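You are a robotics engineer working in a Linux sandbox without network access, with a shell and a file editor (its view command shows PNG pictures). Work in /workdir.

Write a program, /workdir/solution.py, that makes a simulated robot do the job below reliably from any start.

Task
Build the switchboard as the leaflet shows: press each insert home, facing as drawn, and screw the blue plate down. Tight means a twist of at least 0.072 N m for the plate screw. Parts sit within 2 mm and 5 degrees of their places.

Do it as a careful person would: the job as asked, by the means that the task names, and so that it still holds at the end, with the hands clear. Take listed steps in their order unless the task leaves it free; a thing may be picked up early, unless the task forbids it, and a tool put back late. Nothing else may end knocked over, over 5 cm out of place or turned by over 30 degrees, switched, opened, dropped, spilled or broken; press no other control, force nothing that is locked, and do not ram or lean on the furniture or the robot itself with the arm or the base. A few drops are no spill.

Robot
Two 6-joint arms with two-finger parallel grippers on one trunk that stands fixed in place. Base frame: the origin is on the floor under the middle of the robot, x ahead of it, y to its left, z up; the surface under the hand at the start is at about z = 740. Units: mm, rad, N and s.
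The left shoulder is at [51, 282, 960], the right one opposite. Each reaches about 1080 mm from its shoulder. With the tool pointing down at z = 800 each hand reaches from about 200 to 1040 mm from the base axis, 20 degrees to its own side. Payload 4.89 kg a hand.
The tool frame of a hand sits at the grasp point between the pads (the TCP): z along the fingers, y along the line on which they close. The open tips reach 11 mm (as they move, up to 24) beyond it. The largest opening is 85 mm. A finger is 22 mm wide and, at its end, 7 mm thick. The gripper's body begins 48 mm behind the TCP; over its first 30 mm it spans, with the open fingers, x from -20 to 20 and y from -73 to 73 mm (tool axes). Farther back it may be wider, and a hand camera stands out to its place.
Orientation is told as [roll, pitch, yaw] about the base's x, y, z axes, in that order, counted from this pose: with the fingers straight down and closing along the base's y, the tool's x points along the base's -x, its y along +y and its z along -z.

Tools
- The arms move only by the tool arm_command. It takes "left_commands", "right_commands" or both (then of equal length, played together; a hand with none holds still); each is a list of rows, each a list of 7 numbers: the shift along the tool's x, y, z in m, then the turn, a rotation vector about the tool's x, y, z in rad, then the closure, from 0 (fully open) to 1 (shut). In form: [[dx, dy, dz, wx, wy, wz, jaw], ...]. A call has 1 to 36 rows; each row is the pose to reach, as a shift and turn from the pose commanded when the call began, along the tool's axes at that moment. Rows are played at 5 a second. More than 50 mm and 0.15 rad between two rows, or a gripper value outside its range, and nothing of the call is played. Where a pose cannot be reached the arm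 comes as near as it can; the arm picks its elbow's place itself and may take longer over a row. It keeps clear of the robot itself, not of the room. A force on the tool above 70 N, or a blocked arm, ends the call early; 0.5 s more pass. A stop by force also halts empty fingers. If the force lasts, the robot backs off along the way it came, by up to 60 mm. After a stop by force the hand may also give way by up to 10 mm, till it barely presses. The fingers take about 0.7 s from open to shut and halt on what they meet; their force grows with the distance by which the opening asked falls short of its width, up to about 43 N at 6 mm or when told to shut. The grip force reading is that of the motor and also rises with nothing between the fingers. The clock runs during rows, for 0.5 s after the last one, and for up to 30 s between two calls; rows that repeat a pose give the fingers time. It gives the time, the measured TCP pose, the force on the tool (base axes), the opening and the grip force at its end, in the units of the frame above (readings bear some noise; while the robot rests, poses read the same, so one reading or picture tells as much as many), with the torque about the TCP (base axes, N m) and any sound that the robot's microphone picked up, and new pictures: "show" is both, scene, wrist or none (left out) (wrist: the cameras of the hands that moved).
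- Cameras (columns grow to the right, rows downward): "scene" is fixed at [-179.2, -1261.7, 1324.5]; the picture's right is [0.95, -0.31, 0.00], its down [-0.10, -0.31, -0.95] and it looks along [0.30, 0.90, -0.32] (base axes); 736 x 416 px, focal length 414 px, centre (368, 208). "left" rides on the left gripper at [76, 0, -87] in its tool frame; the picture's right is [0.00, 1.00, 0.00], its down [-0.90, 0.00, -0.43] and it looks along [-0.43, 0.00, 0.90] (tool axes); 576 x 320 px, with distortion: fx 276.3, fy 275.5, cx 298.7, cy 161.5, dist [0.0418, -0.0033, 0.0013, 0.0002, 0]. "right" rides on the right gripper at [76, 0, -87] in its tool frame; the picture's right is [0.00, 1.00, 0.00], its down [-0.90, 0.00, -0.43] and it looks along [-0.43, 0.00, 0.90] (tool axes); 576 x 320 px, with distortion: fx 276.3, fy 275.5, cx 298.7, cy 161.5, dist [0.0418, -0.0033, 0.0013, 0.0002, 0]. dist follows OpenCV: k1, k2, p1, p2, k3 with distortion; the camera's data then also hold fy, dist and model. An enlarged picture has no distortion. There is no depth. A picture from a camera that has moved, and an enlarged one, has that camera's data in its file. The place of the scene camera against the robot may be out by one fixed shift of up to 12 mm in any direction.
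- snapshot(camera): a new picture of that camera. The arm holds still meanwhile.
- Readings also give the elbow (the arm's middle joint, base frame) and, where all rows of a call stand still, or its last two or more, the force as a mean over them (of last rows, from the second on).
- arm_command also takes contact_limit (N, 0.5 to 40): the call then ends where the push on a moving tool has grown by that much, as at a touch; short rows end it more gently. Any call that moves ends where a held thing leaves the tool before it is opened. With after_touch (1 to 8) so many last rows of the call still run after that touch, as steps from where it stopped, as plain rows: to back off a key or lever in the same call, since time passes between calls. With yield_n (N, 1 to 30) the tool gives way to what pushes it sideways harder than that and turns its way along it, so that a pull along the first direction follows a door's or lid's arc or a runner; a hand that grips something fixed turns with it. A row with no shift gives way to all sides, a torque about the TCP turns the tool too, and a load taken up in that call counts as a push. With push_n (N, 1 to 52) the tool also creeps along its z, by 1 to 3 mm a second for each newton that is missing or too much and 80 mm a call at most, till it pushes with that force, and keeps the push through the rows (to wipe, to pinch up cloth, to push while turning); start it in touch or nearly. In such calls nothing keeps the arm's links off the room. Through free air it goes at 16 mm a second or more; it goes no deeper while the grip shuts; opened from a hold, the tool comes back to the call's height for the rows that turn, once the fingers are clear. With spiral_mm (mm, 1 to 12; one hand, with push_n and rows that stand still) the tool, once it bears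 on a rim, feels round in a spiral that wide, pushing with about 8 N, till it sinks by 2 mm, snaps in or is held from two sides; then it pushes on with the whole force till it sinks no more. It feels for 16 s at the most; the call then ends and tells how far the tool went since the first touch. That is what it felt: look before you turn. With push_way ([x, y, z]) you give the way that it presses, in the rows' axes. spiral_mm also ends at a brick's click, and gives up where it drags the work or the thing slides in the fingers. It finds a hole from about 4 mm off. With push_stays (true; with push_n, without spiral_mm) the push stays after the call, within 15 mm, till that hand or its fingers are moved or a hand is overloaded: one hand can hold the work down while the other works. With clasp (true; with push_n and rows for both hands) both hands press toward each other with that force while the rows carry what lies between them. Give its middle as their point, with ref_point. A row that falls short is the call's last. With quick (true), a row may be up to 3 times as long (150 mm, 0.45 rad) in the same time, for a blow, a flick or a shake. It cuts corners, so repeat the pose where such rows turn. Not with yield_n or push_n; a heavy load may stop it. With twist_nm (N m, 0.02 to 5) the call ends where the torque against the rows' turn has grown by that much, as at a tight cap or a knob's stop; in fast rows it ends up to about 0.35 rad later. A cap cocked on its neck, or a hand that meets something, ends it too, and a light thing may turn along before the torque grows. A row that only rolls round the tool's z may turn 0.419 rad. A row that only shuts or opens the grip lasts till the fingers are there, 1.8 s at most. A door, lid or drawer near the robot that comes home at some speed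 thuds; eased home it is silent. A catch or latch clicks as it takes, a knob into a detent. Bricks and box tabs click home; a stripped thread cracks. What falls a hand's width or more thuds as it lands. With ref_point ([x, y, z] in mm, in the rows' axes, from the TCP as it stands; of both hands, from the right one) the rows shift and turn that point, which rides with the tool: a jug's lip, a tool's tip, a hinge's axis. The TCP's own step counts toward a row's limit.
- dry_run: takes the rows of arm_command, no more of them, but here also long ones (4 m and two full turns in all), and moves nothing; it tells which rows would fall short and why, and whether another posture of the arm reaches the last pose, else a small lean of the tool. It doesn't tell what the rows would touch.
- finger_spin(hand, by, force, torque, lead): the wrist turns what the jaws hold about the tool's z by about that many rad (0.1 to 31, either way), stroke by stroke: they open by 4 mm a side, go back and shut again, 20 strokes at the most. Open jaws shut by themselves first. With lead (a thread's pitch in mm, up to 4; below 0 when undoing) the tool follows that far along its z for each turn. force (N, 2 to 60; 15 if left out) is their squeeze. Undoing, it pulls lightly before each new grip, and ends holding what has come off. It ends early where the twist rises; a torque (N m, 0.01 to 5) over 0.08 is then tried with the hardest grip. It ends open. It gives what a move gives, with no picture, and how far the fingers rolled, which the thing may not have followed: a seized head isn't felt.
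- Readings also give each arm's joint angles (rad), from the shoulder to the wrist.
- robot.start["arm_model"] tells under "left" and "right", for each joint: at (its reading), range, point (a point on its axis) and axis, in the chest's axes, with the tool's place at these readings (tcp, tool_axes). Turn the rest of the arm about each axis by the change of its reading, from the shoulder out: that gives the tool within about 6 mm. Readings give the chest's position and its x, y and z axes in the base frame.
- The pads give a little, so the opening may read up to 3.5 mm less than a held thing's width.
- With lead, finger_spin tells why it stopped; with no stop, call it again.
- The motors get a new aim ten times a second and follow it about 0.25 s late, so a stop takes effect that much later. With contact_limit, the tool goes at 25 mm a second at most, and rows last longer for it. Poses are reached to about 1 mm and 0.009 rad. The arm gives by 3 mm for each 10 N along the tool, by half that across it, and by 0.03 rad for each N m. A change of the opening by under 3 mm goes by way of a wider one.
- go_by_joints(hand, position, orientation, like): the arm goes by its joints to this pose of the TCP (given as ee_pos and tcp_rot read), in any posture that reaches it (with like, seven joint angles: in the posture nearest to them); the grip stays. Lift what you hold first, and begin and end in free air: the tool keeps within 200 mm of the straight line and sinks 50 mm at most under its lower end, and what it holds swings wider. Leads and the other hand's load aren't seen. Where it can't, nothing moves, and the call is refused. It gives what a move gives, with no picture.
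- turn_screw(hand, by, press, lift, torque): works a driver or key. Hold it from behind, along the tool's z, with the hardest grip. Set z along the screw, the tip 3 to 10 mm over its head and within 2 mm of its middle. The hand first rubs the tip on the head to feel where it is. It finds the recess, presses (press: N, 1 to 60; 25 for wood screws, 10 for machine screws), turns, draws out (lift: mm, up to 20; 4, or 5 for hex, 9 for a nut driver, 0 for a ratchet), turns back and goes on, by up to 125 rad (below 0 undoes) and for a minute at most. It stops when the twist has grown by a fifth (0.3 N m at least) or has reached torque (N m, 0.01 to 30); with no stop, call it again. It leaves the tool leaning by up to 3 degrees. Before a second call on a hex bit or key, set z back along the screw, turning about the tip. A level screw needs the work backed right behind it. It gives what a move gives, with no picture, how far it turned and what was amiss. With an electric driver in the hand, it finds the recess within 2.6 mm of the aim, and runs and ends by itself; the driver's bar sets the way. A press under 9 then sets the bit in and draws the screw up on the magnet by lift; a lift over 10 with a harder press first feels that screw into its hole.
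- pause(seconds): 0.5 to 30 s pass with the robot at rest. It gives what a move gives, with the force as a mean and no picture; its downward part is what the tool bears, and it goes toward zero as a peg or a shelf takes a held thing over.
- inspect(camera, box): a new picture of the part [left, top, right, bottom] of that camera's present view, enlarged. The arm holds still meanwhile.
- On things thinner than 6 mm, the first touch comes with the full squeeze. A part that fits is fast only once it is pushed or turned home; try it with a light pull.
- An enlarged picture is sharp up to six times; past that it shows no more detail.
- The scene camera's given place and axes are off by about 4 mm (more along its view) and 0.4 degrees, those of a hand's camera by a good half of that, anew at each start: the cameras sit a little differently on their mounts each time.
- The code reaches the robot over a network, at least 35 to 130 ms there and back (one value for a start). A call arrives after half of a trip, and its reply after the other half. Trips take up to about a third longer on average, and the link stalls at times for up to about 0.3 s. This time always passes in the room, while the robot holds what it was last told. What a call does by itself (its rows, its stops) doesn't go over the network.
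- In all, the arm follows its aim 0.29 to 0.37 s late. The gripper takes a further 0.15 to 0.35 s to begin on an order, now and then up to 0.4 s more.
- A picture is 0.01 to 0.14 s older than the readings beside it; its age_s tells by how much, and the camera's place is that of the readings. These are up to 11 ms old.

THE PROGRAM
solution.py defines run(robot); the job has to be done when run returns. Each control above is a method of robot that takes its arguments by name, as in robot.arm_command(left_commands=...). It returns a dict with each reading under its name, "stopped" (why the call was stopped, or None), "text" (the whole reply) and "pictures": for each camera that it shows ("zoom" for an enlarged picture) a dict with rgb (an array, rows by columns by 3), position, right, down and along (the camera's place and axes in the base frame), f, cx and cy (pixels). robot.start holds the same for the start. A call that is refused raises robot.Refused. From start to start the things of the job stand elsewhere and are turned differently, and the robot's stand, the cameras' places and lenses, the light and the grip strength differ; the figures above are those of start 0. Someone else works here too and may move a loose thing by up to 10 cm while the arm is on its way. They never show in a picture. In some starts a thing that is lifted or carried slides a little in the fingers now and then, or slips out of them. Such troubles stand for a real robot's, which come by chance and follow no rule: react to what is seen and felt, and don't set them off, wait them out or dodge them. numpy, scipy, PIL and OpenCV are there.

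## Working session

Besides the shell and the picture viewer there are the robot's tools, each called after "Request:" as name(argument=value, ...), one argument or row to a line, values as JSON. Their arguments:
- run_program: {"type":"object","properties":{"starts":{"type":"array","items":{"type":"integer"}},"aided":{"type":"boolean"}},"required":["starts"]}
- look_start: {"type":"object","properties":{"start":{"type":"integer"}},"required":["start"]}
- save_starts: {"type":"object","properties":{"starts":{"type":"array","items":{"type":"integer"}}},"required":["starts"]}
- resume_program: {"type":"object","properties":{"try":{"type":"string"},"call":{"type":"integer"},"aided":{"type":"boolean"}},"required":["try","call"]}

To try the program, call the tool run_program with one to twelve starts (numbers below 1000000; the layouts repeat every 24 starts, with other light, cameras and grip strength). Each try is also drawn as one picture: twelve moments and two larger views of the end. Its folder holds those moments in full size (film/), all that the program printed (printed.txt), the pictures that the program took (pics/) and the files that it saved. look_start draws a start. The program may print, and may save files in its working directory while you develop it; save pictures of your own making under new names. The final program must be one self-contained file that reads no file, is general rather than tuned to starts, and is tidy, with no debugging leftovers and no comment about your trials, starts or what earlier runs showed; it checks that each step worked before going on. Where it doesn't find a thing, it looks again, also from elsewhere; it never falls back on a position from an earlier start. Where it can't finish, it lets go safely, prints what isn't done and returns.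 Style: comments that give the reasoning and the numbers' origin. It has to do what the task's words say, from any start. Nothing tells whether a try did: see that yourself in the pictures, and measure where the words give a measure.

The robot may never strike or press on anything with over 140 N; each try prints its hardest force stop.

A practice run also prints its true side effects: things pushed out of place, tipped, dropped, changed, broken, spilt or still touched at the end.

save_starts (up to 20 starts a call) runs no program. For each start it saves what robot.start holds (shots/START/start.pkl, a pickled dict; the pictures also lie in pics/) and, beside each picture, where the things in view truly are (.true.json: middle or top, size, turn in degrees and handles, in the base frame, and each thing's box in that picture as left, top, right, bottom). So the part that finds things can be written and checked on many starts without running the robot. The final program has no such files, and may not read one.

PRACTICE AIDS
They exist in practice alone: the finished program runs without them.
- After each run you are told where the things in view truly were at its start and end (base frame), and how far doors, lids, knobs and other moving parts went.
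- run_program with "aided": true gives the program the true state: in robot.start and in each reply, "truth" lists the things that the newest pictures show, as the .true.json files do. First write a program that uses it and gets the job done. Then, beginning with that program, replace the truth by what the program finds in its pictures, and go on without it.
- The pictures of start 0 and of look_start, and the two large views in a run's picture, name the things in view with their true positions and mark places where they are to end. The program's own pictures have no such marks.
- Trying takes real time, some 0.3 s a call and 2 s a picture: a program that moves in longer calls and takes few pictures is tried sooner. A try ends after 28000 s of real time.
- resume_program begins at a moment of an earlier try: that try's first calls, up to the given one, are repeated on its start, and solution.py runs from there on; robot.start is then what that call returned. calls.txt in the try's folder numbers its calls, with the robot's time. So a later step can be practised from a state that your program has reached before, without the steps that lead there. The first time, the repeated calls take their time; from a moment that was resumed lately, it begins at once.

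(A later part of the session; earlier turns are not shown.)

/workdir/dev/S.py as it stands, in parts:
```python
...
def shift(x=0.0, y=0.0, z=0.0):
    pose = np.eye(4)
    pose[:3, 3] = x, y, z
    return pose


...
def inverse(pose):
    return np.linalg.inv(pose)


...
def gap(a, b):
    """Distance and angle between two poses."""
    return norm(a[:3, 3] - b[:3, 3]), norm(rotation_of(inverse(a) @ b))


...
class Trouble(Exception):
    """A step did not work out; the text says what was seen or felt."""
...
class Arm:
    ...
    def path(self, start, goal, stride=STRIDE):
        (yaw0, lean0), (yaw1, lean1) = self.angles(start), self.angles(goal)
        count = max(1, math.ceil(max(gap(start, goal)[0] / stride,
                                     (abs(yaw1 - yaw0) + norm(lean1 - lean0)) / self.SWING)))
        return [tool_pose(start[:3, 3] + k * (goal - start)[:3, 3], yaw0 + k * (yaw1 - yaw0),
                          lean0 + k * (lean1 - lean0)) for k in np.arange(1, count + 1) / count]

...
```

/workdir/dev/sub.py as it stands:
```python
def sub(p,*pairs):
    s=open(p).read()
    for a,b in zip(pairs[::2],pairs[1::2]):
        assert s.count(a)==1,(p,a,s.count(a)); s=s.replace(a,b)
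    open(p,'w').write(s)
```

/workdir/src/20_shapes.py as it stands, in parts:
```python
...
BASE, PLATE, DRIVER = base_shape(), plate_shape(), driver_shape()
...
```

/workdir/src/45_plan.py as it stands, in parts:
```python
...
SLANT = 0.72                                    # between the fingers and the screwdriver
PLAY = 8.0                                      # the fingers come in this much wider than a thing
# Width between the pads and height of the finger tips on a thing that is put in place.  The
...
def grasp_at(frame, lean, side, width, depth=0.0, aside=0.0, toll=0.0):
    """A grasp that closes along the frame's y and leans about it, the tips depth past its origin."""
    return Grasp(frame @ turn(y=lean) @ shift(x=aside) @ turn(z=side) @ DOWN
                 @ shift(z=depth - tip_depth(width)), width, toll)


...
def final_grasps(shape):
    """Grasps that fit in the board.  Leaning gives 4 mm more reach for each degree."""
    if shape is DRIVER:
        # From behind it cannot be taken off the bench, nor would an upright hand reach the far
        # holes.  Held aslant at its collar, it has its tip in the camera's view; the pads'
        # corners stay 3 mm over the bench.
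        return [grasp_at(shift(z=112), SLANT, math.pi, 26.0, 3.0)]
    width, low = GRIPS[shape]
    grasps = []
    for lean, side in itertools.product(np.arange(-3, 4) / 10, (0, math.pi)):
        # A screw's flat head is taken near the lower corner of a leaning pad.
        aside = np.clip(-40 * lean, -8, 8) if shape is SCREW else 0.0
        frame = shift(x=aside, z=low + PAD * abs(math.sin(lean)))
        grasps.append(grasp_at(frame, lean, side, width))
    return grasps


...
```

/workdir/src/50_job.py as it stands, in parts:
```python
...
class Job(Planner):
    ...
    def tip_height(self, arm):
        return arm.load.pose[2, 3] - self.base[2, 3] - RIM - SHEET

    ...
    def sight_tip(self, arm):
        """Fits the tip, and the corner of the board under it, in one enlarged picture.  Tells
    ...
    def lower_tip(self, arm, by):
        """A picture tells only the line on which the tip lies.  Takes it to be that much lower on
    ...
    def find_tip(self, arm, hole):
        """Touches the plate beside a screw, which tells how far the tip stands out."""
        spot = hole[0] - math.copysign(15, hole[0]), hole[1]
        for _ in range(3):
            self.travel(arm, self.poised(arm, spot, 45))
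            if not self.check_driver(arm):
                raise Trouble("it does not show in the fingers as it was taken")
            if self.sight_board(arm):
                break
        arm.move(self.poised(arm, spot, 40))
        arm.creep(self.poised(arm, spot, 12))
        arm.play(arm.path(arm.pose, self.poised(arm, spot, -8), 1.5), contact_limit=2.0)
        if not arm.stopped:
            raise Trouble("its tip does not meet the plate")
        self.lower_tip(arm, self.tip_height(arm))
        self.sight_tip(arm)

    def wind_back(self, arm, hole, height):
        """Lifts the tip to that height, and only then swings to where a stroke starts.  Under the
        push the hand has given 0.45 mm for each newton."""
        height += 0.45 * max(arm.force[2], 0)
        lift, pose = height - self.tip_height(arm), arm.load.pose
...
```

View /tmp/a.png

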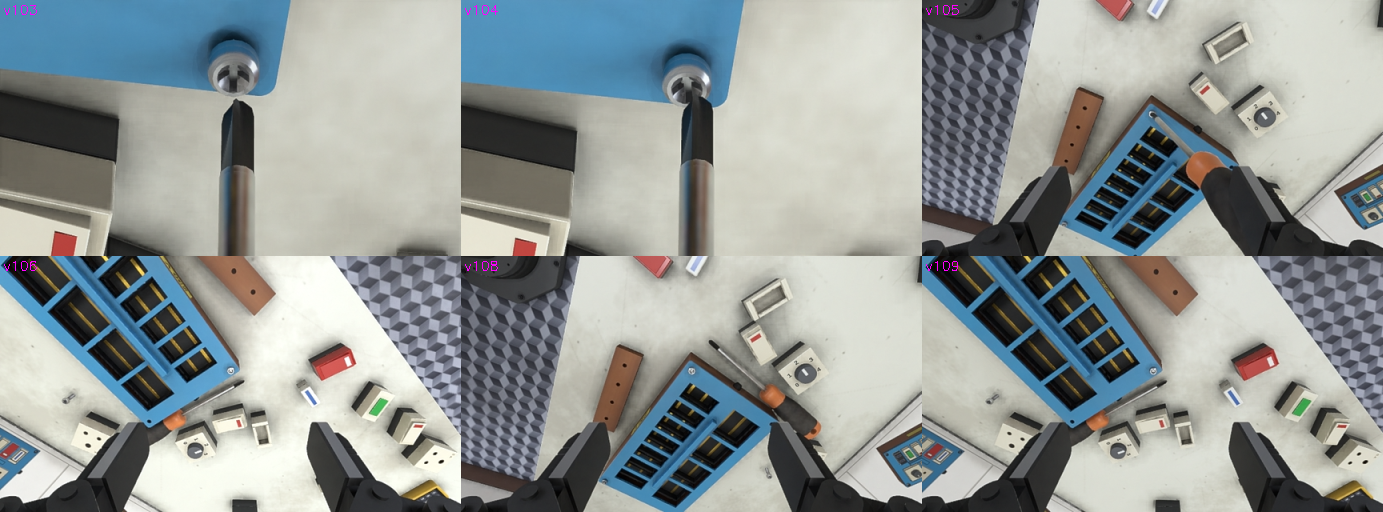

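```bash
cd /workdir; grep -E " (8[6-9][0-9]|90[0-9])\.[0-9] s" runs/031_start5/calls.txt | tr '\n' ';'; echo; grep -E " K |lower_tip|sight_tip fail|> find_tip" runs/031_start5/out.txt | cut -c1-175
```

```text
476 860.2 s arm_command;477 860.2 s inspect;478 861.5 s arm_command;479 862.6 s arm_command;480 863.8 s arm_command;481 865.7 s arm_command;482 869.0 s arm_command;483 869.1 s snapshot;484 873.6 s arm_command;485 873.7 s inspect;486 875.0 s arm_command;487 876.1 s arm_command;488 878.0 s arm_command;489 881.6 s arm_command;490 881.6 s snapshot;491 886.2 s arm_command;492 886.2 s inspect;493 887.5 s arm_command;494 889.5 s arm_command;495 892.0 s arm_command;496 893.6 s arm_command;497 899.3 s arm_command;498 899.4 s inspect;499 903.7 s arm_command;500 903.8 s inspect;501 908.0 s arm_command;502 908.1 s inspect;
  283   > find_tip right [114. -66.]
  299    lower_tip 0.5
  310   K h5.6 off [1.9 0.4] F [-0.4 -2.4  6.3] sw101 held [ 72.2  -1.2 105.9] sl0.711 806.3 -51.6 739.7 y-97.8 v44 tip[1.  0.1]   [(-23.0, 776.0)]
  324   K h6.1 off [1.8 0.1] F [-0.4 -2.1  4.2] sw101 held [ 73.   -1.4 105.2] sl0.720 806.4 -51.5 739.7 y-97.9 v45 tip[1.  0.2]   [(-108.0, 775.0)]
  324   lower_tip 0.4
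  335   K h5.5 off [2.1 0.2] F [ 0.1 -2.3  3.9] sw101 held [ 73.6  -1.3 105.2] sl0.725 806.1 -50.9 739.7 y-98.0 v46 tip[ 0.9 -0.2]   [(161.0, 775.0)]
  349   K h5.5 off [2.2 0.6] F [-0.4 -2.9  4.8] sw101 held [ 73.7  -0.9 105.3] sl0.724 806.2 -50.7 739.7 y-98.1 v47 tip[ 0.1 -0.3]   [(70.0, 775.0)]
  362   K h5.2 off [1.2 0.4] F [-0.1 -2.1  5.1] sw101 held [ 74.7  -0.9 104.8] sl0.735 806.1 -50.9 739.7 y-98.1 v48 tip[ 1.4 -0. ]   [(-19.0, 775.0)]
  372   K h5.0 off [ 2.2 -0.7] F [ 1.5 -4.   5.9] sw101 held [ 75.2  -1.6 104.5] sl0.741 806.2 -50.2 739.7 y-98.2 v49 tip[0.7 0.7]   [(-110.0, 775.0)]
  377   sight_tip failed v50 tip[ 4.4 -1.2]
  377   > find_tip right [114. -66.]
  389    lower_tip 0.6
  398   K h4.7 off [ 1.6 -0.2] F [ 1.8 -1.8  5.2] sw101 held [ 78.   -0.4 102.4] sl0.775 805.4 -50.1 740.0 y-98.6 v54 tip[0.2 0. ]   [(157.0, 774.0)]
  410   K h4.5 off [2.2 0.6] F [ 0.3 -4.7  6.4] sw101 held [ 77.8  -0.4 102.7] sl0.771 804.3 -48.7 740.0 y-98.6 v55 tip[-0.4 -0.1]   [(69.0, 774.0)]
  421   K h4.6 off [ 0.8 -1.4] F [ 0.7 -2.2  6.9] sw101 held [ 79.1  -0.3 101.4] sl0.789 803.4 -48.2 740.0 y-98.7 v56 tip[ 1.9 -0.1]   [(-22.0, 774.0)]
  432   K h4.5 off [ 1.3 -0.6] F [ 0.7 -3.4  4.1] sw101 held [ 79.1  -0.3 101.6] sl0.787 802.8 -47.5 740.0 y-98.9 v57 tip[-0. -0.]   [(-112.0, 774.0)]
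  444   K h4.3 off [ 1.  -0.7] F [ 0.7 -2.8  5.5] sw101 held [ 79.7   0.1 101.3] sl0.793 801.6 -46.6 740.0 y-98.9 v58 tip[ 0.9 -0.3]   [(158.0, 774.0)]
  455   K h4.1 off [ 0.8 -0.7] F [ 0.  -3.5  5.8] sw101 held [ 80.2   0.2 101.1] sl0.798 801.5 -46.6 740.0 y-99.1 v59 tip[ 0.7 -0.1]   [(68.0, 773.0)]
  469   K h4.0 off [ 0.8 -1.3] F [ 0.2 -1.4  4.2] sw101 held [ 80.8   0.3 100.8] sl0.804 801.4 -46.6 740.0 y-99.3 v60 tip[ 0.9 -0.1]   [(-22.0, 773.0)]
  480   K h3.7 off [ 0.9 -1.7] F [-1.7 -3.   4.9] sw101 held [82.6 -0.  99.4] sl0.826 801.3 -46.2 740.0 y-99.5 v61 tip[2.5 0.3]   [(-112.0, 773.0)]
  494   K h3.7 off [1.3 0.2] F [ 0.6 -3.3  4.7] sw101 held [ 82.2   0.1 100.2] sl0.818 801.8 -46.3 740.0 y-99.8 v62 tip[-0.6 -0.1]   [(159.0, 773.0)]
  506   K h3.4 off [ 1.3 -1.3] F [ 1.1 -2.7  6.1] sw101 held [83.8 -0.6 98.9] sl0.837 802.2 -46.7 740.0 y-100.1 v63 tip[2.3 0.6]   [(71.0, 773.0)]
  506   > find_tip right [114. -66.]
  530   K h2.5 off [1.7 0.3] F [ 1.4 -3.2  6.6] sw101 held [ 83.8  -0.4 100. ] sl0.827 801.8 -46.6 740.1 y-100.6 v67 tip[-0.4 -0.2]   [(-22.0, 772.0)]
  544   K h2.8 off [ 1.8 -0.5] F [ 0.3 -1.5  5.4] sw101 held [ 83.8  -0.6 100. ] sl0.827 801.8 -46.3 740.1 y-100.7 v68 tip[0.  0.1]   [(-110.0, 772.0)]
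  555   K h2.4 off [ 1.5 -0.3] F [ 0.2 -2.8  5.8] sw101 held [ 83.6  -0.2 100.6] sl0.821 800.7 -45.8 740.1 y-100.8 v69 tip[-0.3 -0.4]   [(160.0, 772.0)]
  567   K h2.4 off [ 0.9 -1.2] F [ 0.8 -1.9  4.7] sw101 held [ 83.5  -0.3 100.9] sl0.818 800.5 -46.3 740.1 y-101.1 v70 tip[-0.1  0.2]   [(70.0, 772.0)]
  581   K h2.0 off [ 0.8 -0.9] F [-1.7 -1.7  4.6] sw101 held [ 82.8   0.  101.9] sl0.806 800.7 -46.2 740.1 y-101.2 v71 tip[-1.  -0.4]   [(-21.0, 772.0)]
  594   K h1.8 off [ 0.7 -0.8] F [-1.3 -2.2  4.5] sw101 held [ 81.8  -0.1 103.1] sl0.791 800.8 -45.9 740.1 y-101.2 v72 tip[-1.4  0.1]   [(-111.0, 771.0)]
  608   K h1.2 off [ 0.8 -1.6] F [-1.4 -2.   5.9] sw101 held [ 80.9  -0.7 104.2] sl0.776 800.6 -45.8 740.1 y-101.2 v73 tip[-1.3  0.6]   [(160.0, 771.0)]
  620   K h1.3 off [ 1.1 -1.7] F [-1.5 -2.5  4.2] sw101 held [ 79.9  -1.2 105. ] sl0.764 800.7 -46.2 740.1 y-101.2 v74 tip[-1.3  0.6]   [(70.0, 771.0)]
  633   K h0.8 off [ 0.8 -0.7] F [-0.4 -2.6  3.5] sw101 held [ 78.7  -1.2 106.2] sl0.748 800.7 -45.9 740.1 y-101.2 v75 tip[-1.6 -0. ]   [(-16.0, 771.0)]
  644   K h1.2 off [1.1 0.2] F [0.3 0.1 1.7] sw22 held [ 78.1  -1.4 106.7] sl0.740 800.1 -45.3 740.1 y-101.4 v76 tip[-0.9  0.2]  the torque grew by   [(-35.0, 771.0)]
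  654   K h0.7 off [ 0.5 -0.7] F [-0.2 -0.5 -0.8] sw33 held [ 77.3  -0.6 107.4] sl0.729 799.9 -45.6 740.1 y-101.4 v77 tip[-1.  -0.8]  the torque grew by   [(-43.0, 771.0)]
  655   > find_tip right [-114.  -66.]
  665    lower_tip 0.9
  678   K h5.5 off [1.3 0.7] F [-0.1 -1.7  5.6] sw101 held [ 76.8  -1.2 108. ] sl0.723 801.0 -45.1 740.1 y-101.1 v81 tip[0.8 0.5]   [(-9.0, 776.0)]
  689   K h5.3 off [1.6 0.4] F [-0.1 -1.   5.6] sw101 held [ 77.   -0.8 107.8] sl0.726 800.9 -44.6 740.1 y-101.1 v82 tip[ 0.3 -0.5]   [(-94.0, 775.0)]
  701   K h5.4 off [1.1 0.9] F [-0.1 -3.2  5.9] sw101 held [ 77.1  -0.9 107.7] sl0.727 800.9 -45.1 740.1 y-101.1 v83 tip[0.2 0.2]   [(174.0, 775.0)]
  712   K h4.9 off [ 0.7 -0.8] F [-0.5 -0.3  5.1] sw101 held [ 77.6  -0.6 107.6] sl0.731 800.8 -45.3 740.1 y-101.1 v84 tip[ 0.6 -0.4]   [(85.0, 775.0)]
  724   K h4.9 off [1.5 1.2] F [-1.2 -0.9  6. ] sw101 held [ 76.6  -0.8 108.5] sl0.718 801.1 -45.2 740.1 y-101.1 v85 tip[-1.3  0.3]   [(-7.0, 775.0)]
  737   K h4.6 off [1.3 0.9] F [ 0.  -0.9  6.1] sw101 held [ 77.3  -0.2 108. ] sl0.726 801.0 -44.5 740.1 y-101.1 v86 tip[ 1.  -0.7]   [(-95.0, 775.0)]
  749   K h4.6 off [0.9 0.6] F [-1.5 -1.8  5.8] sw100 held [ 77.6  -0.5 107.9] sl0.729 801.1 -45.1 740.1 y-101.1 v87 tip[0.4 0.3]   [(174.0, 774.0)]
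  760   K h4.2 off [ 1.3 -0.4] F [ 0.8 -1.6  5.7] sw101 held [ 78.1  -0.6 107.6] sl0.734 801.2 -44.6 740.1 y-101.2 v88 tip[0.7 0.1]   [(85.0, 774.0)]
  772   K h4.0 off [1.7 0.3] F [-1.1 -2.1  5.6] sw101 held [ 77.5  -0.4 108.2] sl0.725 801.1 -44.8 740.1 y-101.1 v89 tip[-0.8 -0.2]   [(-5.0, 774.0)]
  785   K h3.2 off [0.8 1.5] F [ 1.  -1.   6.8] sw101 held [ 76.6   0.3 109.2] sl0.712 801.1 -44.8 740.1 y-101.2 v90 tip[-1.3 -0.8]   [(-58.0, 774.0)]
  785   > find_tip right [-114.  -66.]
  796    lower_tip 0.8
  809   K h4.2 off [0.9 0.8] F [-0.2 -3.4  6.1] sw101 held [ 76.7  -0.2 106.9] sl0.732 800.8 -44.9 740.1 y-101.4 v94 tip[1.2 0.3]   [(-97.0, 774.0)]
  821   K h4.0 off [ 0.8 -0.1] F [ 0.9 -0.8  4.2] sw101 held [ 77.2  -0.4 106.4] sl0.739 800.8 -45.1 740.1 y-101.3 v95 tip[0.8 0.2]   [(173.0, 774.0)]
  826   sight_tip failed v96 tip[-5.3  0.1]
  826   > find_tip right [-114.  -66.]
  836    lower_tip 2.7
  836    sight_tip failed v99 tip[ 1.2 -3.7]
  846   K h3.6 off [1.1 1.3] F [-0.4 -1.7  7.3] sw100 held [ 73.7  -0.5 110.2] sl0.688 801.2 -45.0 740.1 y-101.2 v100 tip[0.9 0.5]   [(84.0, 773.0)]
  856   K h3.5 off [1.2 1.2] F [ 0.2 -0.2  6.2] sw101 held [ 74.3  -0.3 109.8] sl0.695 801.0 -44.7 740.1 y-101.1 v101 tip[ 0.7 -0.2]   [(-6.0, 773.0)]
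  869   K h3.3 off [1.4 1.8] F [-0.3 -2.   5.7] sw101 held [ 74.3  -0.3 109.8] sl0.696 801.0 -44.7 740.1 y-101.1 v102 tip[ 0.1 -0. ]   [(-96.0, 773.0)]
  882   K h3.5 off [1.  2.2] F [ 0.2 -0.5  4.9] sw101 held [ 72.6  -0.3 111.3] sl0.674 801.0 -45.0 740.1 y-101.1 v103 tip[-2.2  0. ]   [(-175.0, 773.0)]
```

```bash
cd /workdir; grep -n -B2 -A22 "DRIVER *=\|def driver" src/20_shapes.py | head -70; grep -n -A16 "def tip_depth\|def finger_shape" src/20_shapes.py; for s in 13 20 8; do echo == $s; grep -E " K |> find_tip" runs/031_start$s/out.txt | awk '{ if ($2=="K") {for(i=1;i<=NF;i++) if ($i=="held") {s=""; for(j=i+1;j<=i+5;j++) s=s" "$j; print $1, $3, s}} else print $1,"find"}' | tr -d '[]' | awk '{ if ($2=="find") printf "F | "; else printf "%s %s %s (%.1f) | ", $3,$4,$5, sqrt($3*$3+$5*$5)}'; echo; done
```

```text
203-
204-
205:def driver_shape():
206-    """The screwdriver, standing on its tip.  Its bright shaft mirrors whatever is round it."""
207-    shape, bottom = Shape("screwdriver", (33, 33, 206), 3.0), 0.0
208-    for top, radius, colour in (
209-            (1.0, 1.0, BLACK), (2.0, 1.8, BLACK), (BIT, 2.6, BLACK), (45, 2.9, SHAFT),
210-            (75, 2.9, SHAFT), (102.5, 2.9, SHAFT), (105, 9.5, ORANGE), (127, 12.8, ORANGE),
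211-            (133, 13.1, BLACK), (139, 14.4, BLACK), (147, 15.6, BLACK), (190, 16.5, BLACK),
212-            (198, 15.8, ORANGE), (203, 12.0, ORANGE), (206, 6.5, ORANGE)):
213-        shape.rod(0, 0, radius, bottom, top, colour)
214-        bottom = top
215-    return shape
216-
217-
218-RIM, FLOOR, BAY_TOP = 34.0, 14.0, 25.0          # heights in the base: frame, bay floor, bay walls
219-ROW = 34.0                                      # the two rows lie at y = +ROW and -ROW
220-WIDE_BAYS = [(x, ROW) for x in (-78, -26, 26, 78)]
221-NARROW_BAYS = [(x, -ROW) for x in range(-87, 88, 29)]
222-HOLES = [(-114, -66), (114, 66), (114, -66), (-114, 66)]        # crosswise, as one tightens them
223-
224-
225-def base_shape():
226-    shape = Shape("base", (244, 148, RIM), 5.0)
227-    shape.block(0, 0, 212, 122, 0, FLOOR, BLACK, False)
--
264-SWITCH = switch_shape("cream switch", CREAM, RED)
265-LAMP, OUTLET, BRIDGE, SCREW = lamp_shape(), outlet_shape(), bridge_shape(), screw_shape()
266:BASE, PLATE, DRIVER = base_shape(), plate_shape(), driver_shape()
267-
268-# The leaflet's steps 2 to 6 in their order: each insert with its seat in the base's frame.
269-INSERTS = [(shape, shift(*bay, FLOOR)) for shape, bay in zip(
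270-    [SOCKET, SOCKET, SOCKET, REGULATOR,
271-     FUSE_BASE, MAIN_SWITCH, SWITCH, SWITCH, SWITCH, LAMP, OUTLET], WIDE_BAYS + NARROW_BAYS)]
272-INSERTS.append((BRIDGE, shift(*NARROW_BAYS[0], FLOOR + FUSE_FLOOR)))
273-
274-
275-def tip_depth(opening):
276-    """How far the finger tips reach beyond the TCP (felt on the bench at these openings)."""
277-    return float(np.interp(opening, [0, 13, 25, 42, 55, 68, 85],
278-                           [23.9, 24.2, 24.0, 22.2, 19.8, 16.8, 10.9]))
279-
280-
281-def finger_shape(opening):
282-    """The fingers and their links in the tool's frame, for what they hide in a picture."""
283-    shape, tip = Shape("fingers", (40, 240, 0)), tip_depth(opening)
284-    # Each piece: from and to (back from the tip), its width, and how far it stands out.
285-    for front, back, width, out in ((-0.5, 20, 23, 8), (20, 38, 24, 15), (38, 55, 28, 31),
286-                                    (55, 80, 40, 33)):
287-        for side in -1, 1:
288-            shape.block(0, side * (opening + out - 1) / 2, width, out + 1, tip - back,
275:def tip_depth(opening):
276-    """How far the finger tips reach beyond the TCP (felt on the bench at these openings)."""
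277-    return float(np.interp(opening, [0, 13, 25, 42, 55, 68, 85],
278-                           [23.9, 24.2, 24.0, 22.2, 19.8, 16.8, 10.9]))
279-
280-
281:def finger_shape(opening):
282-    """The fingers and their links in the tool's frame, for what they hide in a picture."""
283-    shape, tip = Shape("fingers", (40, 240, 0)), tip_depth(opening)
284-    # Each piece: from and to (back from the tip), its width, and how far it stands out.
285-    for front, back, width, out in ((-0.5, 20, 23, 8), (20, 38, 24, 15), (38, 55, 28, 31),
286-                                    (55, 80, 40, 33)):
287-        for side in -1, 1:
288-            shape.block(0, side * (opening + out - 1) / 2, width, out + 1, tip - back,
289-                        tip - front, BLACK, False)
290-    return shape
== 13
F | 73.9 0.7 105.7 (129.0) | 74.2 0.5 105.4 (128.9) | 75.2 1. 104.7 (128.9) | 75.7 0.9 104.3 (128.9) | 76.1 0.7 104.3 (129.1) | 76.3 0.5 104.6 (129.5) | F | 80.1 0.4 103.2 (130.6) | 81.1 0.8 102.2 (130.5) | 81.1 0.3 102.5 (130.7) | 81.6 0. 102.4 (130.9) | 81.8 0. 102.7 (131.3) | 82.2 -0.1 102.9 (131.7) | 82. 0.1 103.4 (132.0) | 81.9 0.3 104. (132.4) | 82.1 0.8 104.1 (132.6) | 81. 1.2 105.4 (132.9) | F | 80.3 1.4 107. (133.8) | 79.1 1.9 108.1 (133.9) | 78.1 2.6 109.1 (134.2) | 77.1 2.7 110.2 (134.5) | 76.9 2.8 110.6 (134.7) | 76.9 2.6 110.8 (134.9) | 76.7 3.4 111.3 (135.2) | 76. 3.6 112.1 (135.4) | 75.9 3.6 112.3 (135.5) | 74.7 4.6 113.4 (135.8) | F | 74.4 4.2 114.5 (136.5) | 74.3 4.4 114.5 (136.5) | 73.6 4.7 115. (136.5) | 73.4 4.9 115.4 (136.8) | 73.4 4.8 115.4 (136.8) | 73.3 5.1 115.7 (137.0) | 73.5 4.8 115.7 (137.1) | 74.2 4.6 115.4 (137.2) | F | 73.7 1.3 115.1 (136.7) | 74.1 1.3 114.8 (136.6) | 73.9 1.4 115.1 (136.8) | 74.4 1.1 114.9 (136.9) | 74.8 1.4 114.6 (136.9) | 74.8 1.4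 114.8 (137.0) | 75.4 1.2 114.4 (137.0) | 75.7 1.3 114.3 (137.1) | 76.1 1.5 114.3 (137.3) | 75.9 1.6 114.5 (137.4) | F | 75.8 1.6 115.3 (138.0) | 75.9 2. 115.3 (138.0) | 75.4 1.7 116. (138.4) | 75.6 1.8 115.9 (138.4) | 75.9 2.2 115.9 (138.5) | 76.2 2.1 115.8 (138.6) | 76.5 2.2 115.6 (138.6) | 75.7 2.4 116.5 (138.9) | 
== 20
F | 74.1 -0.9 104. (127.7) | 73.6 -0.5 104.5 (127.8) | 73.7 -0.8 104.7 (128.0) | 72.9 -1.5 105.7 (128.4) | 73. -1.3 105.8 (128.5) | 73.6 -1.5 105.5 (128.6) | 74.5 -1.7 105.1 (128.8) | 74.5 -1.5 105.4 (129.1) | 75.2 -1.3 105.2 (129.3) | 76.6 -1.7 104.3 (129.4) | F | 76. -1. 105.7 (130.2) | 76. -1. 105.7 (130.2) | 77.2 -0.9 104.9 (130.2) | 76.8 -1. 105.5 (130.5) | 78.3 -0.7 104.4 (130.5) | 77.6 -0.8 105.3 (130.8) | 77.6 -0.4 105.7 (131.1) | 77.4 -0.5 106.1 (131.3) | 76.8 -0.1 106.9 (131.6) | 76.6 -0.2 107.3 (131.8) | F | 75.9 -0.1 108. (132.0) | 75.6 -0. 108.2 (132.0) | 75.1 -0. 108.9 (132.3) | 75.5 0.4 108.6 (132.3) | 76.4 0.4 108. (132.3) | 75.7 0.4 108.6 (132.4) | F | 76.2 0.6 108.4 (132.5) | 74.7 0.8 109.7 (132.7) | 75.1 1. 109.6 (132.9) | 73.8 1.2 110.8 (133.1) | 73.5 1.7 111.3 (133.4) | 71.9 1.9 112.8 (133.8) | 72.7 1.9 112.1 (133.6) | 73. 2.1 112. (133.7) | 73.6 2.4 111.7 (133.8) | 73.2 2.6 112.2 (134.0) | F | 72.7 2.5 113. (134.4) | 73.2 2.9 112.6 (134.3) | 72.8 3. 113.1 (134.5) | 73.1 3.3 112.8 (134.4) | 73.3 3.2 112.8 (134.5) | 74.1 3.6 112.2 (134.5) | 73.9 3.8 112.7 (134.8) | 75. 3.9 112. (134.8) | 74.6 4.4 112.3 (134.8) | 74.5 4.1 112.6 (135.0) | F | 74.7 4.2 112.7 (135.2) | 74.5 3.9 112.9 (135.3) | 74.5 4.8 113. (135.3) | 74.9 4.5 112.8 (135.4) | 75.5 4.8 112.1 (135.2) | 76.3 4.7 111.7 (135.3) | 
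== 8
F | 73.1 0.4 107.5 (130.0) | 72.5 -0.4 108.1 (130.2) | 73.1 -0.3 107.8 (130.2) | 73. -0.5 108.1 (130.4) | 73.7 -0.8 107.9 (130.7) | 74.1 -0.8 107.6 (130.6) | 75. 1.3 107.2 (130.8) | 74.2 1. 107.8 (130.9) | 74. 0.5 108.2 (131.1) | 73.5 0.4 108.7 (131.2) | F | 73.2 0.8 109.4 (131.6) | 71.3 1.4 110.9 (131.8) | 72. 1.3 110.4 (131.8) | 71.9 0.9 110.6 (131.9) | 71.9 0.8 110.6 (131.9) | 72. 0.8 110.8 (132.1) | 72.4 0.5 110.5 (132.1) | 72.4 0.5 110.6 (132.2) | 72.2 0.2 111. (132.4) | 72.6 0.1 110.6 (132.3) | F | 72.8 -0. 110.7 (132.5) | 74. -0.4 109.7 (132.3) | 74.5 -0.2 109.4 (132.4) | 74.3 0.1 109.6 (132.4) | 73.9 0.3 109.8 (132.4) | 74.1 -0. 109.8 (132.5) | F | 74.1 -0.7 110.3 (132.9) | 74. 0.1 110.4 (132.9) | 73.6 -0.5 110.8 (133.0) | 74.1 -0.4 110.3 (132.9) | 74. -0.4 110.7 (133.2) | 73.9 -0.3 110.9 (133.3) | 74. -0.1 110.8 (133.2) | 73.3 0.6 111.5 (133.4) | 73.4 0.6 111.5 (133.5) | 73. 0.4 111.8 (133.5) | F | 72.8 0.5 112. (133.6) | 72.5 0.4 112.3 (133.7) | 72.8 0.2 111.9 (133.5) | 72.9 0.9 111.8 (133.5) | 73.3 0.3 111.5 (133.4) | 73.8 0.6 111. (133.3) | 73.9 0.3 110.9 (133.3) | 72.8 0.3 111.8 (133.4) | 73.6 0.1 111.2 (133.4) | 73.5 0.6 111.1 (133.2) | F | 74. 0.4 111.1 (133.5) | 72.9 0.9 112. (133.6) | 73.1 0.8 111.8 (133.6) | 72.8 0.9 112. (133.6) | 73.4 0.7 111.3 (133.3) | 73.2 0.7 111.4 (133.3) | 
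```

```bash
cd /workdir; for r in 022 023 024 025 026 027 028 029 030; do f=$(ls -d runs/${r}_* | head -1); echo "== $f ($(ls -d runs/${r}_* | wc -l))"; grep -nE "push_n|yield_n=.*twist|twist_nm|^PRESS|^TWIST|VAR|MODE" $f/solution.py | grep -v "self.play(poses, push_n" | cut -c1-200 | head -8; done
```

```text
== runs/022_start1 (4)
1049:        self.play([self.pose] * rows, push_n=force, push_way=list(map(float, -self.pose[2, :3])),
1578:TWIST = 0.1                                     # N m: the 0.072 asked, and twice the reading's noise
1845:            arm.play([at(angle) for angle in angles], openings, twist_nm=TWIST)
2105:                arm.play([p @ turn(z=0.05 * j) for j in range(1, 19)], twist_nm=tw, **o)
2109:    trial('+0.7', 0.0); trial('+0.1', -0.6); out(); centre(); trial('-0.5', -1.2); trial('push4', -0.5, push_n=4); out(); centre(); trial('push10', -0.5, push_n=10)
2117:            arm.asked = o; arm.move(at(-0.5, 8), rest=4); arm.servo(at(-0.5, 5), 0.3, 0.05); arm.play([arm.pose] * 14, push_n=45); p = arm.pose
2118:            arm.play([p @ turn(z=0.05 * j) for j in range(1, 19)], twist_nm=tw, push_n=45)
== runs/023_start4 (3)
1049:        self.play([self.pose] * rows, push_n=force, push_way=list(map(float, -self.pose[2, :3])),
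1578:TWIST = 0.1                                     # N m: the 0.072 asked, and twice the reading's noise
1845:            arm.play([at(angle) for angle in angles], openings, twist_nm=TWIST)
2101:            arm.asked = o; arm.move(at(angle, 6), rest=1); arm.servo(at(angle, 3), 0.3, 0.1); arm.play([arm.pose] * (8 if force < 20 else 14), push_n=force, push_way=down())
2105:            arm.play([shift(*c) @ turn(z=-by * k / n) @ shift(*-c) @ p if lean else p @ turn(z=by * k / n) for k in range(1, n + 1)], push_n=force, push_way=down(), **o)
2110:            dz = land(-R, 8, 4); z = arm.pose[2, 3]; gone = spin(2 * R, 0.14 if lean else 0.35, 8, twist_nm=0.07)
2117:            arm.play([arm.pose] * 4, push_n=force, push_way=down()); st = tq(); F1 = arm.force.copy(); w = arm.opening
2123:            land(-0.5, 45, 4); res.append('%.2f:%.2f' % (tw, spin(1.0, 0.06, 45, twist_nm=tw))); off()
== runs/024_start4 (3)
1049:        self.play([self.pose] * rows, push_n=force, push_way=list(map(float, -self.pose[2, :3])),
1578:TWIST = 0.1                                     # N m: the 0.072 asked, and twice the reading's noise
1845:            arm.play([at(angle) for angle in angles], openings, twist_nm=TWIST)
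== runs/025_start13 (4)
1049:        self.play([self.pose] * rows, push_n=force, push_way=list(map(float, -self.pose[2, :3])),
1599:TWIST = 0.09                                    # N m: the 0.072 asked, and the reading's noise
1920:        arm.roll(start, 0, STROKE - 1, 0.1, push_n=HEAVY, twist_nm=TWIST)
1926:        arm.roll(arm.pose, 8, 1.0, 0.07, push_n=HEAVY)          # on, till the tips slip
1943:                    arm.roll(arm.pose, 6, STROKE, 0.4, push_n=LIGHT)
2145:        for j in range(8): arm.roll(arm.pose, 0, angle / 8, 0.06, push_n=force); row.append(tq())
2150:        for _ in range(5): self.wind_back(arm, point); arm.roll(arm.pose, 6, STROKE, 0.4, push_n=LIGHT)
== runs/026_start13 (3)
1049:        self.play([self.pose] * rows, push_n=force, push_way=list(map(float, -self.pose[2, :3])),
1599:TWIST = 0.09                                    # N m: the 0.072 asked, and the reading's noise
1922:        arm.roll(start, 0, STROKE - 1, 0.1, push_n=HEAVY, twist_nm=TWIST)
1928:        arm.roll(arm.pose, 8, 1.0, 0.07, push_n=HEAVY)          # on, till the tips slip
1945:                    arm.roll(arm.pose, 6, STROKE, 0.4, push_n=LIGHT)
2146:        for j in range(8): arm.roll(arm.pose, 0, angle / 8, 0.06, push_n=force); row.append(tq())
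2151:        for _ in range(5): self.wind_back(arm, point); arm.roll(arm.pose, 6, STROKE, 0.4, push_n=LIGHT)
== runs/027_start13 (3)
1049:        self.play([self.pose] * rows, push_n=force, push_way=list(map(float, -self.pose[2, :3])),
1599:TWIST = 0.09                                    # N m: the 0.072 asked, and the reading's noise
1922:        arm.roll(start, 0, STROKE - 1, 0.1, push_n=HEAVY, twist_nm=TWIST)
1928:        arm.roll(arm.pose, 8, 1.0, 0.07, push_n=HEAVY)          # on, till the tips slip
1945:                    arm.roll(arm.pose, 6, STROKE, 0.4, push_n=LIGHT)
2134:        for _ in range(n): self.wind_back(arm, point); arm.roll(arm.pose, 6, STROKE, 0.4, push_n=LIGHT)
== runs/028_start5 (2)
1078:        self.play([self.pose] * rows, push_n=force, push_way=list(map(float, -self.pose[2, :3])),
2124:                arm.play([start] * 8, push_n=8, push_way=way); a1 = st(); zoom(); P = np.r_[P[:2], arm.load.pose[2, 3]]; rest = 2
2126:            arm.play([self.poised(arm, P, a) for a in np.r_[[S] * rest, np.linspace(S, -S, 14 if k > 1 else 27)[1:], -S]], push_n=8, push_way=way, twist_nm=0.12)
== runs/029_start13 (3)
1078:        self.play([self.pose] * rows, push_n=force, push_way=list(map(float, -self.pose[2, :3])),
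1640:PRESS = 8.0
1641:TWIST = 0.14
1975:                 push_n=press or PRESS, push_way=list(map(float, -arm.pose[2, :3])), twist_nm=twist or TWIST)
== runs/030_start13 (2)
1078:        self.play([self.pose] * rows, push_n=force, push_way=list(map(float, -self.pose[2, :3])),
1640:PRESS = 8.0
1641:TWIST = 0.14
1975:                 push_n=press or PRESS, push_way=list(map(float, -arm.pose[2, :3])), twist_nm=twist or TWIST)
2172:        opts = dict(push_n=press, push_way=list(map(float, -arm.pose[2, :3])), twist_nm=tw)
```

```bash
cd /workdir; sed -n 2150,2215p runs/030_start13/solution.py | cut -c1-260; grep -E " K " runs/030_start13/out.txt | cut -c1-170 | head -50
```

```text
        swing = wrap(yaw_of(arm.load.pose) - arm.bearing(arm.load.pose[:3, 3]) - math.pi)
        point = G['S'] + 7 * UP
        arm.play([shift(z=10) @ arm.pose] * 2 + rows(point + 3.5 * UP, swing, SWEEP) + rows(point + 3.5 * UP, SWEEP, SWEEP))
        hov = arm.load.pose[:3, 3] - point
        # monitor
        ST['quiet'] += 1
        pose = arm.load.pose; view = arm.look(pose[None, :3, 3], 28)
        seen, g1 = fit([view], DRIVER, pose, (3, 3, 0.01, 0, 0, 0), (3, 1.5, 0.5), self.scene(), pose[:3, :3], lambda m, o: m)
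        view.blinds.append((DRIVER, seen))
        self.base, g2 = fit([view], self.board_shape(), self.base, (1, 1, 0.01, 0, 0, 0.002))
        ST['quiet'] -= 1
        dt = (inverse(pose) @ seen)[:2, 3]; dS = (carry(self.base, hole) - G['S'])[:2]
        if G.get('n', 0) == 0: point[:2] = carry(self.base, hole)[:2]
        G['n'] = G.get('n', 0) + 1
        for _ in range(3):
            way = point - arm.load.pose[:3, 3]
            if norm(way[:2]) < 0.6: break
            arm.play([shift(*0.7 * way) @ arm.pose] * 2)
        down = list(map(float, -arm.pose[2, :3]))
        arm.push(press, 6, **({'yield_n': 1} if variant != 'A' else {}))
        A, FA = arm.pose, arm.force; start = arm.load.pose[:3, 3]; dA = start - point
        poses = [shift(*start) @ turn(z=-a) @ shift(*-start) @ arm.pose for a in np.linspace(0, 2 * SWEEP, 14)[1:]]
        opts = dict(push_n=press, push_way=list(map(float, -arm.pose[2, :3])), twist_nm=tw)
        if variant in 'BC': opts['yield_n'] = 1
        if variant == 'C':
            R = [[0., 0., 0., *map(float, rotation_of(inverse(arm.pose) @ p)), 1.0] for p in poses]
            arm.read(robot.arm_command(right_commands=R, ref_point=list(map(float, arm.held[:3, 3])), **opts)); arm.load.pose = arm.pose @ arm.held
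        else: arm.play(poses, **opts)
        B, FB, stop, hd, twe = arm.pose, arm.force, arm.stopped, heard(), twist()
        end = arm.load.pose[:3, 3]; R = (B @ inverse(A))[:3, :3]; ang = rotation_of(B @ inverse(A))
        e = np.zeros(2)
        if abs(ang[2]) > 1:
            e = np.linalg.solve(np.eye(2) - R[:2, :2], (end - start)[:2])    # at A, world
            c = e * min(0.7, 1.5 / norm(e))
            arm.held = inverse(A) @ shift(*c, 0) @ A @ arm.held; arm.load.pose = arm.pose @ arm.held
            e = (A @ arm.held)[:2, :2].T @ e
        if variant == 'D': arm.push(press, 4, yield_n=1)
        G['S'] = arm.load.pose[:3, 3].copy()
        h = G['S'][2] - self.base[2, 3] - hole[2]
        self.fitted[1] = SCREW, shift(hx, hy, SEATED + np.clip(h - 0.5, 0, STARTED))
        say('K', variant, press, tw, 'h%.1f' % h, 'hov', hov, 'seen-tip', dt, 'seen-S', dS, 'dA', dA, 'FA', FA, 'FB', FB, 'F', arm.force[:2], 'e', e, 'ang', np.degrees(ang), 'tw%.2f' % twe, stop[30:50], hd, truth(), arm.held[:3, 3], PY(self.base)[1:-6])
        return h, 'torque' in stop
    def work(arm, _):
        home = arm.load.pose
        arm.rise(130); stops = 0
        def anew():
            self.find_tip(arm, hole); G['n'] = 0; G['S'] = carry(self.base, hole + (self.fitted[1][1][2, 3] - SEATED + 0.5) * UP)
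        anew()
        for k in range(36):
            h, stop = stroke('ADBC'[(k // 4) % 4] if k < 16 else 'D')
            if not -1 < h < 7.5: arm.rise(30); anew()
            stops = (stops + 1) * stop
            if stops == 3: break
        for tw, pr in (0.2, 8), (0.2, 8), (0.3, 8), (0.3, 15), (0.45, 20), (0.6, 30): stroke('D', pr, tw)
        arm.rise(150)
        pose = next(p for p in (askew(DRIVER, home, a) for a in (0, .1, -.1, .2, -.2, .3, -.3)) if arm.reaches(p @ inverse(arm.held)))
        self.travel(arm, shift(z=130) @ pose @ inverse(arm.held)); self.check_hold = self.check_driver; self.set_down(arm, shift(z=-12) @ pose)
    self.TRIES = 1
    self.use(DRIVER, lambda: [Plan(0.0, arm, final_grasps(DRIVER)[0], np.eye(4))], work)
Job.build=_build
  286  K A 8.0 0.14 h5.9 hov [-0.4  0.5  4.3] seen-tip [-0.3  0.1] seen-S [-0.  -0.4] dA [ 0.6  1.1 -6.7] FA [0.3 0.7 6.7] FB [ 0.8 -0.4  8.1] F [ 0.8 -0.4] e [1.  0.1] a
  298  K A 8.0 0.14 h5.8 hov [-1.2 -0.1 -0.2] seen-tip [0.  0.2] seen-S [-0.3 -0.2] dA [ 0.4  0.5 -7.1] FA [-1.3  0.7  6.8] FB [-0.8 -0.1  8. ] F [-0.8 -0.1] e [0.7 0.1] 
  310  K A 8.0 0.14 h5.8 hov [-0.7 -0.  -0.9] seen-tip [ 1.  -0.3] seen-S [-0.8 -0.2] dA [ 0.5  0.9 -6.1] FA [-1.6  0.   7.4] FB [-1.1 -0.7  8.1] F [-1.1 -0.7] e [ 1.1 -0
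  321  K A 8.0 0.14 h5.8 hov [ 0.1  1.4 -0.4] seen-tip [ 0.7 -0.5] seen-S [-1.2  0.2] dA [-0.1  1.3 -5.8] FA [-0.5  1.9  6.5] FB [-0.2 -0.7  8.3] F [-0.2 -0.7] e [ 1.3 -0
  335  K D 8.0 0.14 h5.8 hov [-0.1  0.9  0.1] seen-tip [ 0.3 -0.2] seen-S [-0.6 -0.2] dA [ 0.3  1.2 -6. ] FA [-0.5 -1.3  6.7] FB [-1.6 -0.7  7.4] F [-0.2  0.6] e [1.2 0.1
  347  K D 8.0 0.14 h5.7 hov [-0.9  1.2 -0. ] seen-tip [ 1.3 -0.4] seen-S [-1.  -0.4] dA [ 0.3  0.9 -5.7] FA [-0.6 -1.2  6.3] FB [-0.9  0.4  8.8] F [-0.3  0.5] e [ 0.9 -0
  360  K D 8.0 0.14 h6.0 hov [-1.   0.8  0.5] seen-tip [ 1.2 -0.1] seen-S [-1.  -0.7] dA [ 0.1  1.  -5.6] FA [0.  0.  6.2] FB [-0.3 -0.8  7.7] F [-0.4 -1.2] e [0.7 0.1] a
  375  K D 8.0 0.14 h5.7 hov [-1.   0.8 -0.3] seen-tip [1.2 0. ] seen-S [-0.9 -0.9] dA [ 0.3  0.9 -6.3] FA [ 0.1 -0.5  6.2] FB [ 0.4 -0.1  7.5] F [ 0.7 -0.4] e [ 0.8 -0.1
  386  K B 8.0 0.14 h5.8 hov [-0.4  1.8  0.3] seen-tip [1.6 0.1] seen-S [-1.2 -1. ] dA [-0.3  0.9 -5.8] FA [ 0.3 -1.2  7.2] FB [-0.3  0.1  7.9] F [-0.3  0.1] e [0.8 0.4] 
  398  K B 8.0 0.14 h5.9 hov [-0.9  0.5  0.5] seen-tip [ 1.7 -0. ] seen-S [-1.2 -1.3] dA [ 0.   0.8 -5.8] FA [0.1 0.3 6.8] FB [-1.2  0.6  7.5] F [-1.2  0.6] e [1.1 0.5] a
  409  K B 8.0 0.14 h5.9 hov [-0.7 -0.8  0.2] seen-tip [ 1.8 -0.2] seen-S [-1.2 -1. ] dA [ 0.   1.1 -6.1] FA [ 0.7 -0.2  6.9] FB [ 1.1 -0.2  8.3] F [ 1.1 -0.2] e [ 1. -0.
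  421  K B 8.0 0.14 h5.9 hov [-0.9  0.5 -0.3] seen-tip [ 1.9 -0.2] seen-S [-1.3 -1.1] dA [ 0.2  0.6 -7. ] FA [ 0.7 -0.8  7.1] FB [-0.3 -0.6  7.4] F [-0.3 -0.6] e [ 0.6 -0
  434  K C 8.0 0.14 h5.9 hov [-0.7  0.5 -0.7] seen-tip [ 2.3 -0.5] seen-S [-1.6 -1.4] dA [ 0.3  1.1 -6. ] FA [-0.5  0.3  7.4] FB [-4.1 -4.   7.2] F [-4.1 -4. ] e [1.1 0.6
  447  K C 8.0 0.14 h8.6 hov [2.8 3.4 0.2] seen-tip [ 2.1 -0.5] seen-S [-0.6 -0.9] dA [-0.4  0.1 -4.5] FA [-0.5 -0.6  7.1] FB [-1.1 -1.   8.7] F [-1.1 -1. ] e [0.9 0.2] a
  469  K C 8.0 0.14 h3.0 hov [-0.3 -0.2  3.7] seen-tip [ 0.2 -0.3] seen-S [-0.  -0.4] dA [ 0.8  1.4 -9.2] FA [-0.3  1.5  6.8] FB [2.  1.4 6.6] F [2.  1.4] e [ 1.5 -0.4] a
  482  K C 8.0 0.14 h2.7 hov [-3.3 -0.9 -0.7] seen-tip [-1.2 -0.6] seen-S [-0.  -0.8] dA [-1.3 -0.4 -6.4] FA [-0.1  0.3  6.7] FB [-2.4 -2.3  5.9] F [-2.4 -2.3] e [ 0.6 -0
  495  K D 8.0 0.14 h2.7 hov [ 2.2  1.5 -0.3] seen-tip [-0.5 -0.6] seen-S [0.  0.5] dA [ 1.1  1.8 -6.9] FA [0.6 0.8 6.6] FB [-1.2 -0.5  7.9] F [-0.1 -1. ] e [ 1.1 -0.1] a
  506  K D 8.0 0.14 h2.6 hov [0.  0.5 0.2] seen-tip [-0.5 -0.8] seen-S [-1.  -0.5] dA [ 0.2  0.7 -6.9] FA [-0.7 -0.3  5.5] FB [ 0.  -0.6  6.9] F [ 0.1 -0.5] e [ 0.8 -0.2]
  519  K D 8.0 0.14 h4.8 hov [-0.8  1.3 -0.4] seen-tip [-5.4 -0.3] seen-S [-0.6 -0.5] dA [ 0.4  0.3 -4.6] FA [ 0.2 -0.4  6.3] FB [-1.2  0.   9.2] F [0.4 0.6] e [-0.   0.7
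  534  K D 8.0 0.14 h0.5 hov [-1.5 -0.3 -0.4] seen-tip [-4.7 -0.9] seen-S [-1.2 -1. ] dA [ 1.   0.4 -6.3] FA [-0.1  0.   6.2] FB [1.4 1.7 6.7] F [0.  1.4] e [-0.5  0.8] a
  548  K D 8.0 0.14 h0.5 hov [-1.7 -0.3 -0.8] seen-tip [-4.4 -1.3] seen-S [-3.4 -0.5] dA [ 1.1  0.5 -7.1] FA [-0.9  0.4  8.6] FB [2.  0.3 5.5] F [ 0.6 -0.2] e [0.1 0.6] a
  563  K D 8.0 0.14 h-8.4 hov [-1.3  0.6 -1.1] seen-tip [-3.6 -1.9] seen-S [-5.2 -0.6] dA [ 0.1  0.4 -6.8] FA [-0.9 -0.4  6.9] FB [ 1.4 -1.4 -0.9] F [-0.1  0. ] e [0.1 0.
  590  K D 8.0 0.14 h3.0 hov [-0.1  0.9  4.2] seen-tip [ 0.6 -0.2] seen-S [-0.9  0.2] dA [ 0.9  1.  -4.6] FA [-0.8 -0.2  6.4] FB [ 1.5 -2.   7.8] F [-1.3 -0.1] e [ 0.9 -0
  602  K D 8.0 0.14 h2.1 hov [-1.2  1.6 -0.1] seen-tip [-1.9  0.3] seen-S [-0.3 -1.6] dA [-0.5 -0.9 -7.1] FA [-0.7 -0.3  4.8] FB [-0.2 -0.6  7.7] F [-0.3  0.5] e [-0.3  0
  615  K D 8.0 0.14 h2.0 hov [-1.2  0.1 -0.3] seen-tip [-1.3 -0.3] seen-S [-0.9 -0.7] dA [ 0.2  0.3 -6.2] FA [-0.8  0.2  7.4] FB [ 0.3 -1.8  8.5] F [-0.2 -0.7] e [0.8 0. 
  630  K D 8.0 0.14 h1.9 hov [-0.4  0.7  0.3] seen-tip [-0.4 -0.4] seen-S [-1.  -0.5] dA [ 0.7  1.1 -6.8] FA [-0.9  0.6  7.6] FB [ 0.5 -1.1  9.5] F [-0.4 -0.5] e [ 1.  -0
  641  K D 8.0 0.14 h1.7 hov [-0.3  0.5  0.6] seen-tip [-2.3 -0.2] seen-S [-0.8 -0.9] dA [ 0.3  0.1 -6.3] FA [0.7 0.3 6.9] FB [-0.6 -2.2  8.4] F [ 0.1 -1.3] e [ 0.6 -0.1]
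  653  K D 8.0 0.14 h1.6 hov [-0.2 -0.  -0.5] seen-tip [-1.  -0.8] seen-S [-1.  -0.5] dA [ 0.5  0.5 -6.3] FA [0.  0.7 7.6] FB [0.2 0.3 1.1] F [-0.7 -0.9] e [ 0.4 -0.2] an
  663  K D 8.0 0.14 h1.7 hov [0.1 0.2 0.1] seen-tip [-0.7 -0.3] seen-S [-1.  -0.3] dA [ 0.2  0.8 -6.3] FA [-0.3  0.3  7.1] FB [ 0.1 -0.7  0.9] F [-1.2  0.1] e [0. 0.] ang
  671  K D 8.0 0.14 h1.8 hov [ 0.3 -0.3  0.6] seen-tip [ 0.1 -0.3] seen-S [-1.3 -1.5] dA [ 0.6  0.4 -5.9] FA [-0.2  1.7  6.1] FB [ 0.2 -0.6  1.1] F [-1.   0.1] e [0. 0.] 
  679  K D 8 0.2 h1.7 hov [ 0.1 -0.4  0.1] seen-tip [ 0.2 -0.4] seen-S [-2.1 -1.6] dA [ 0.1  0.8 -6.3] FA [-0.8  0.5  6.4] FB [ 0.3 -0.8  1.6] F [-0.2 -0.8] e [0. 0.] ang
  687  K D 8 0.2 h2.2 hov [ 0.4  0.4 -1.2] seen-tip [-4.3 -0.3] seen-S [-3.1 -1.5] dA [ 0.3  0.  -6.8] FA [ 0.4 -1.4  6.1] FB [ 0.3 -0.5 -0.8] F [-0.4 -0.3] e [0. 0.] ang
  696  K D 8 0.3 h1.9 hov [ 0.1 -0.1  0.5] seen-tip [-3.7 -0.3] seen-S [-2.  -3.4] dA [ 1.5  0.  -6.3] FA [-0.4  0.1  6.7] FB [-0.9 -0.5  0.2] F [-0.9 -0.4] e [0. 0.] ang
  705  K D 15 0.3 h1.7 hov [ 0.3 -0.2  0.3] seen-tip [-2.7 -0.4] seen-S [-2.1 -4.5] dA [ 3.3  1.5 -6.3] FA [ 0.3  0.6 14.8] FB [-1.  -1.7  0.4] F [ 0.9 -1.4] e [0. 0.] an
  718  K D 20 0.45 h0.3 hov [-1.3  0.2 -4.2] seen-tip [ 1.5 -0. ] seen-S [-6.5 -5.6] dA [ 0.9  4.3 -6.7] FA [ 1.7  2.2 18.6] FB [-0.7 -0.9  0.1] F [ 1.1 -0.3] e [ 2.2 -0.
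  730  K D 30 0.6 h-0.4 hov [-3.9  1.5 -6.4] seen-tip [2.  1.7] seen-S [-10.7  -6.3] dA [ 4.3  4.2 -4.9] FA [ 1.6  3.  28.4] FB [ 0.4 -4.  28.9] F [-0.5 -2. ] e [ 3.8 -0.
```

```bash
cd /workdir; python3 - <<'E'
import sys; sys.path.insert(0,'dev')
from sub import sub
sub('src/50_job.py','''                distance, angle = gap(arm.held, inverse(final_grasps(DRIVER)[0].tool))
                if distance > 16 or angle > 0.15:
                    raise Trouble("it has shifted too far in the fingers")
''','','''        self.lower_tip(arm, self.tip_height(arm))
        self.sight_tip(arm)
''','''        self.lower_tip(arm, self.tip_height(arm))
        self.sight_tip(arm)
        # 7 mm on, the pads climb the handle's cone; 0.15 rad on, the tip leaves the picture.
        slide, swing = gap(arm.held, inverse(final_grasps(DRIVER)[0].tool))
        if swing > 0.15 or slide > math.hypot(7, COLLAR * swing):
            raise Trouble("it has shifted too far in the fingers")
''')
sub('src/45_plan.py','grasp_at(shift(z=112), SLANT','grasp_at(shift(z=COLLAR), SLANT','''PLAY = 8.0 ''','''COLLAR = 112.0                                  # from its tip to where they hold it
PLAY = 8.0 ''')
E
dev/mk.sh dev/wrap.py
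```

```text
(no output)
```

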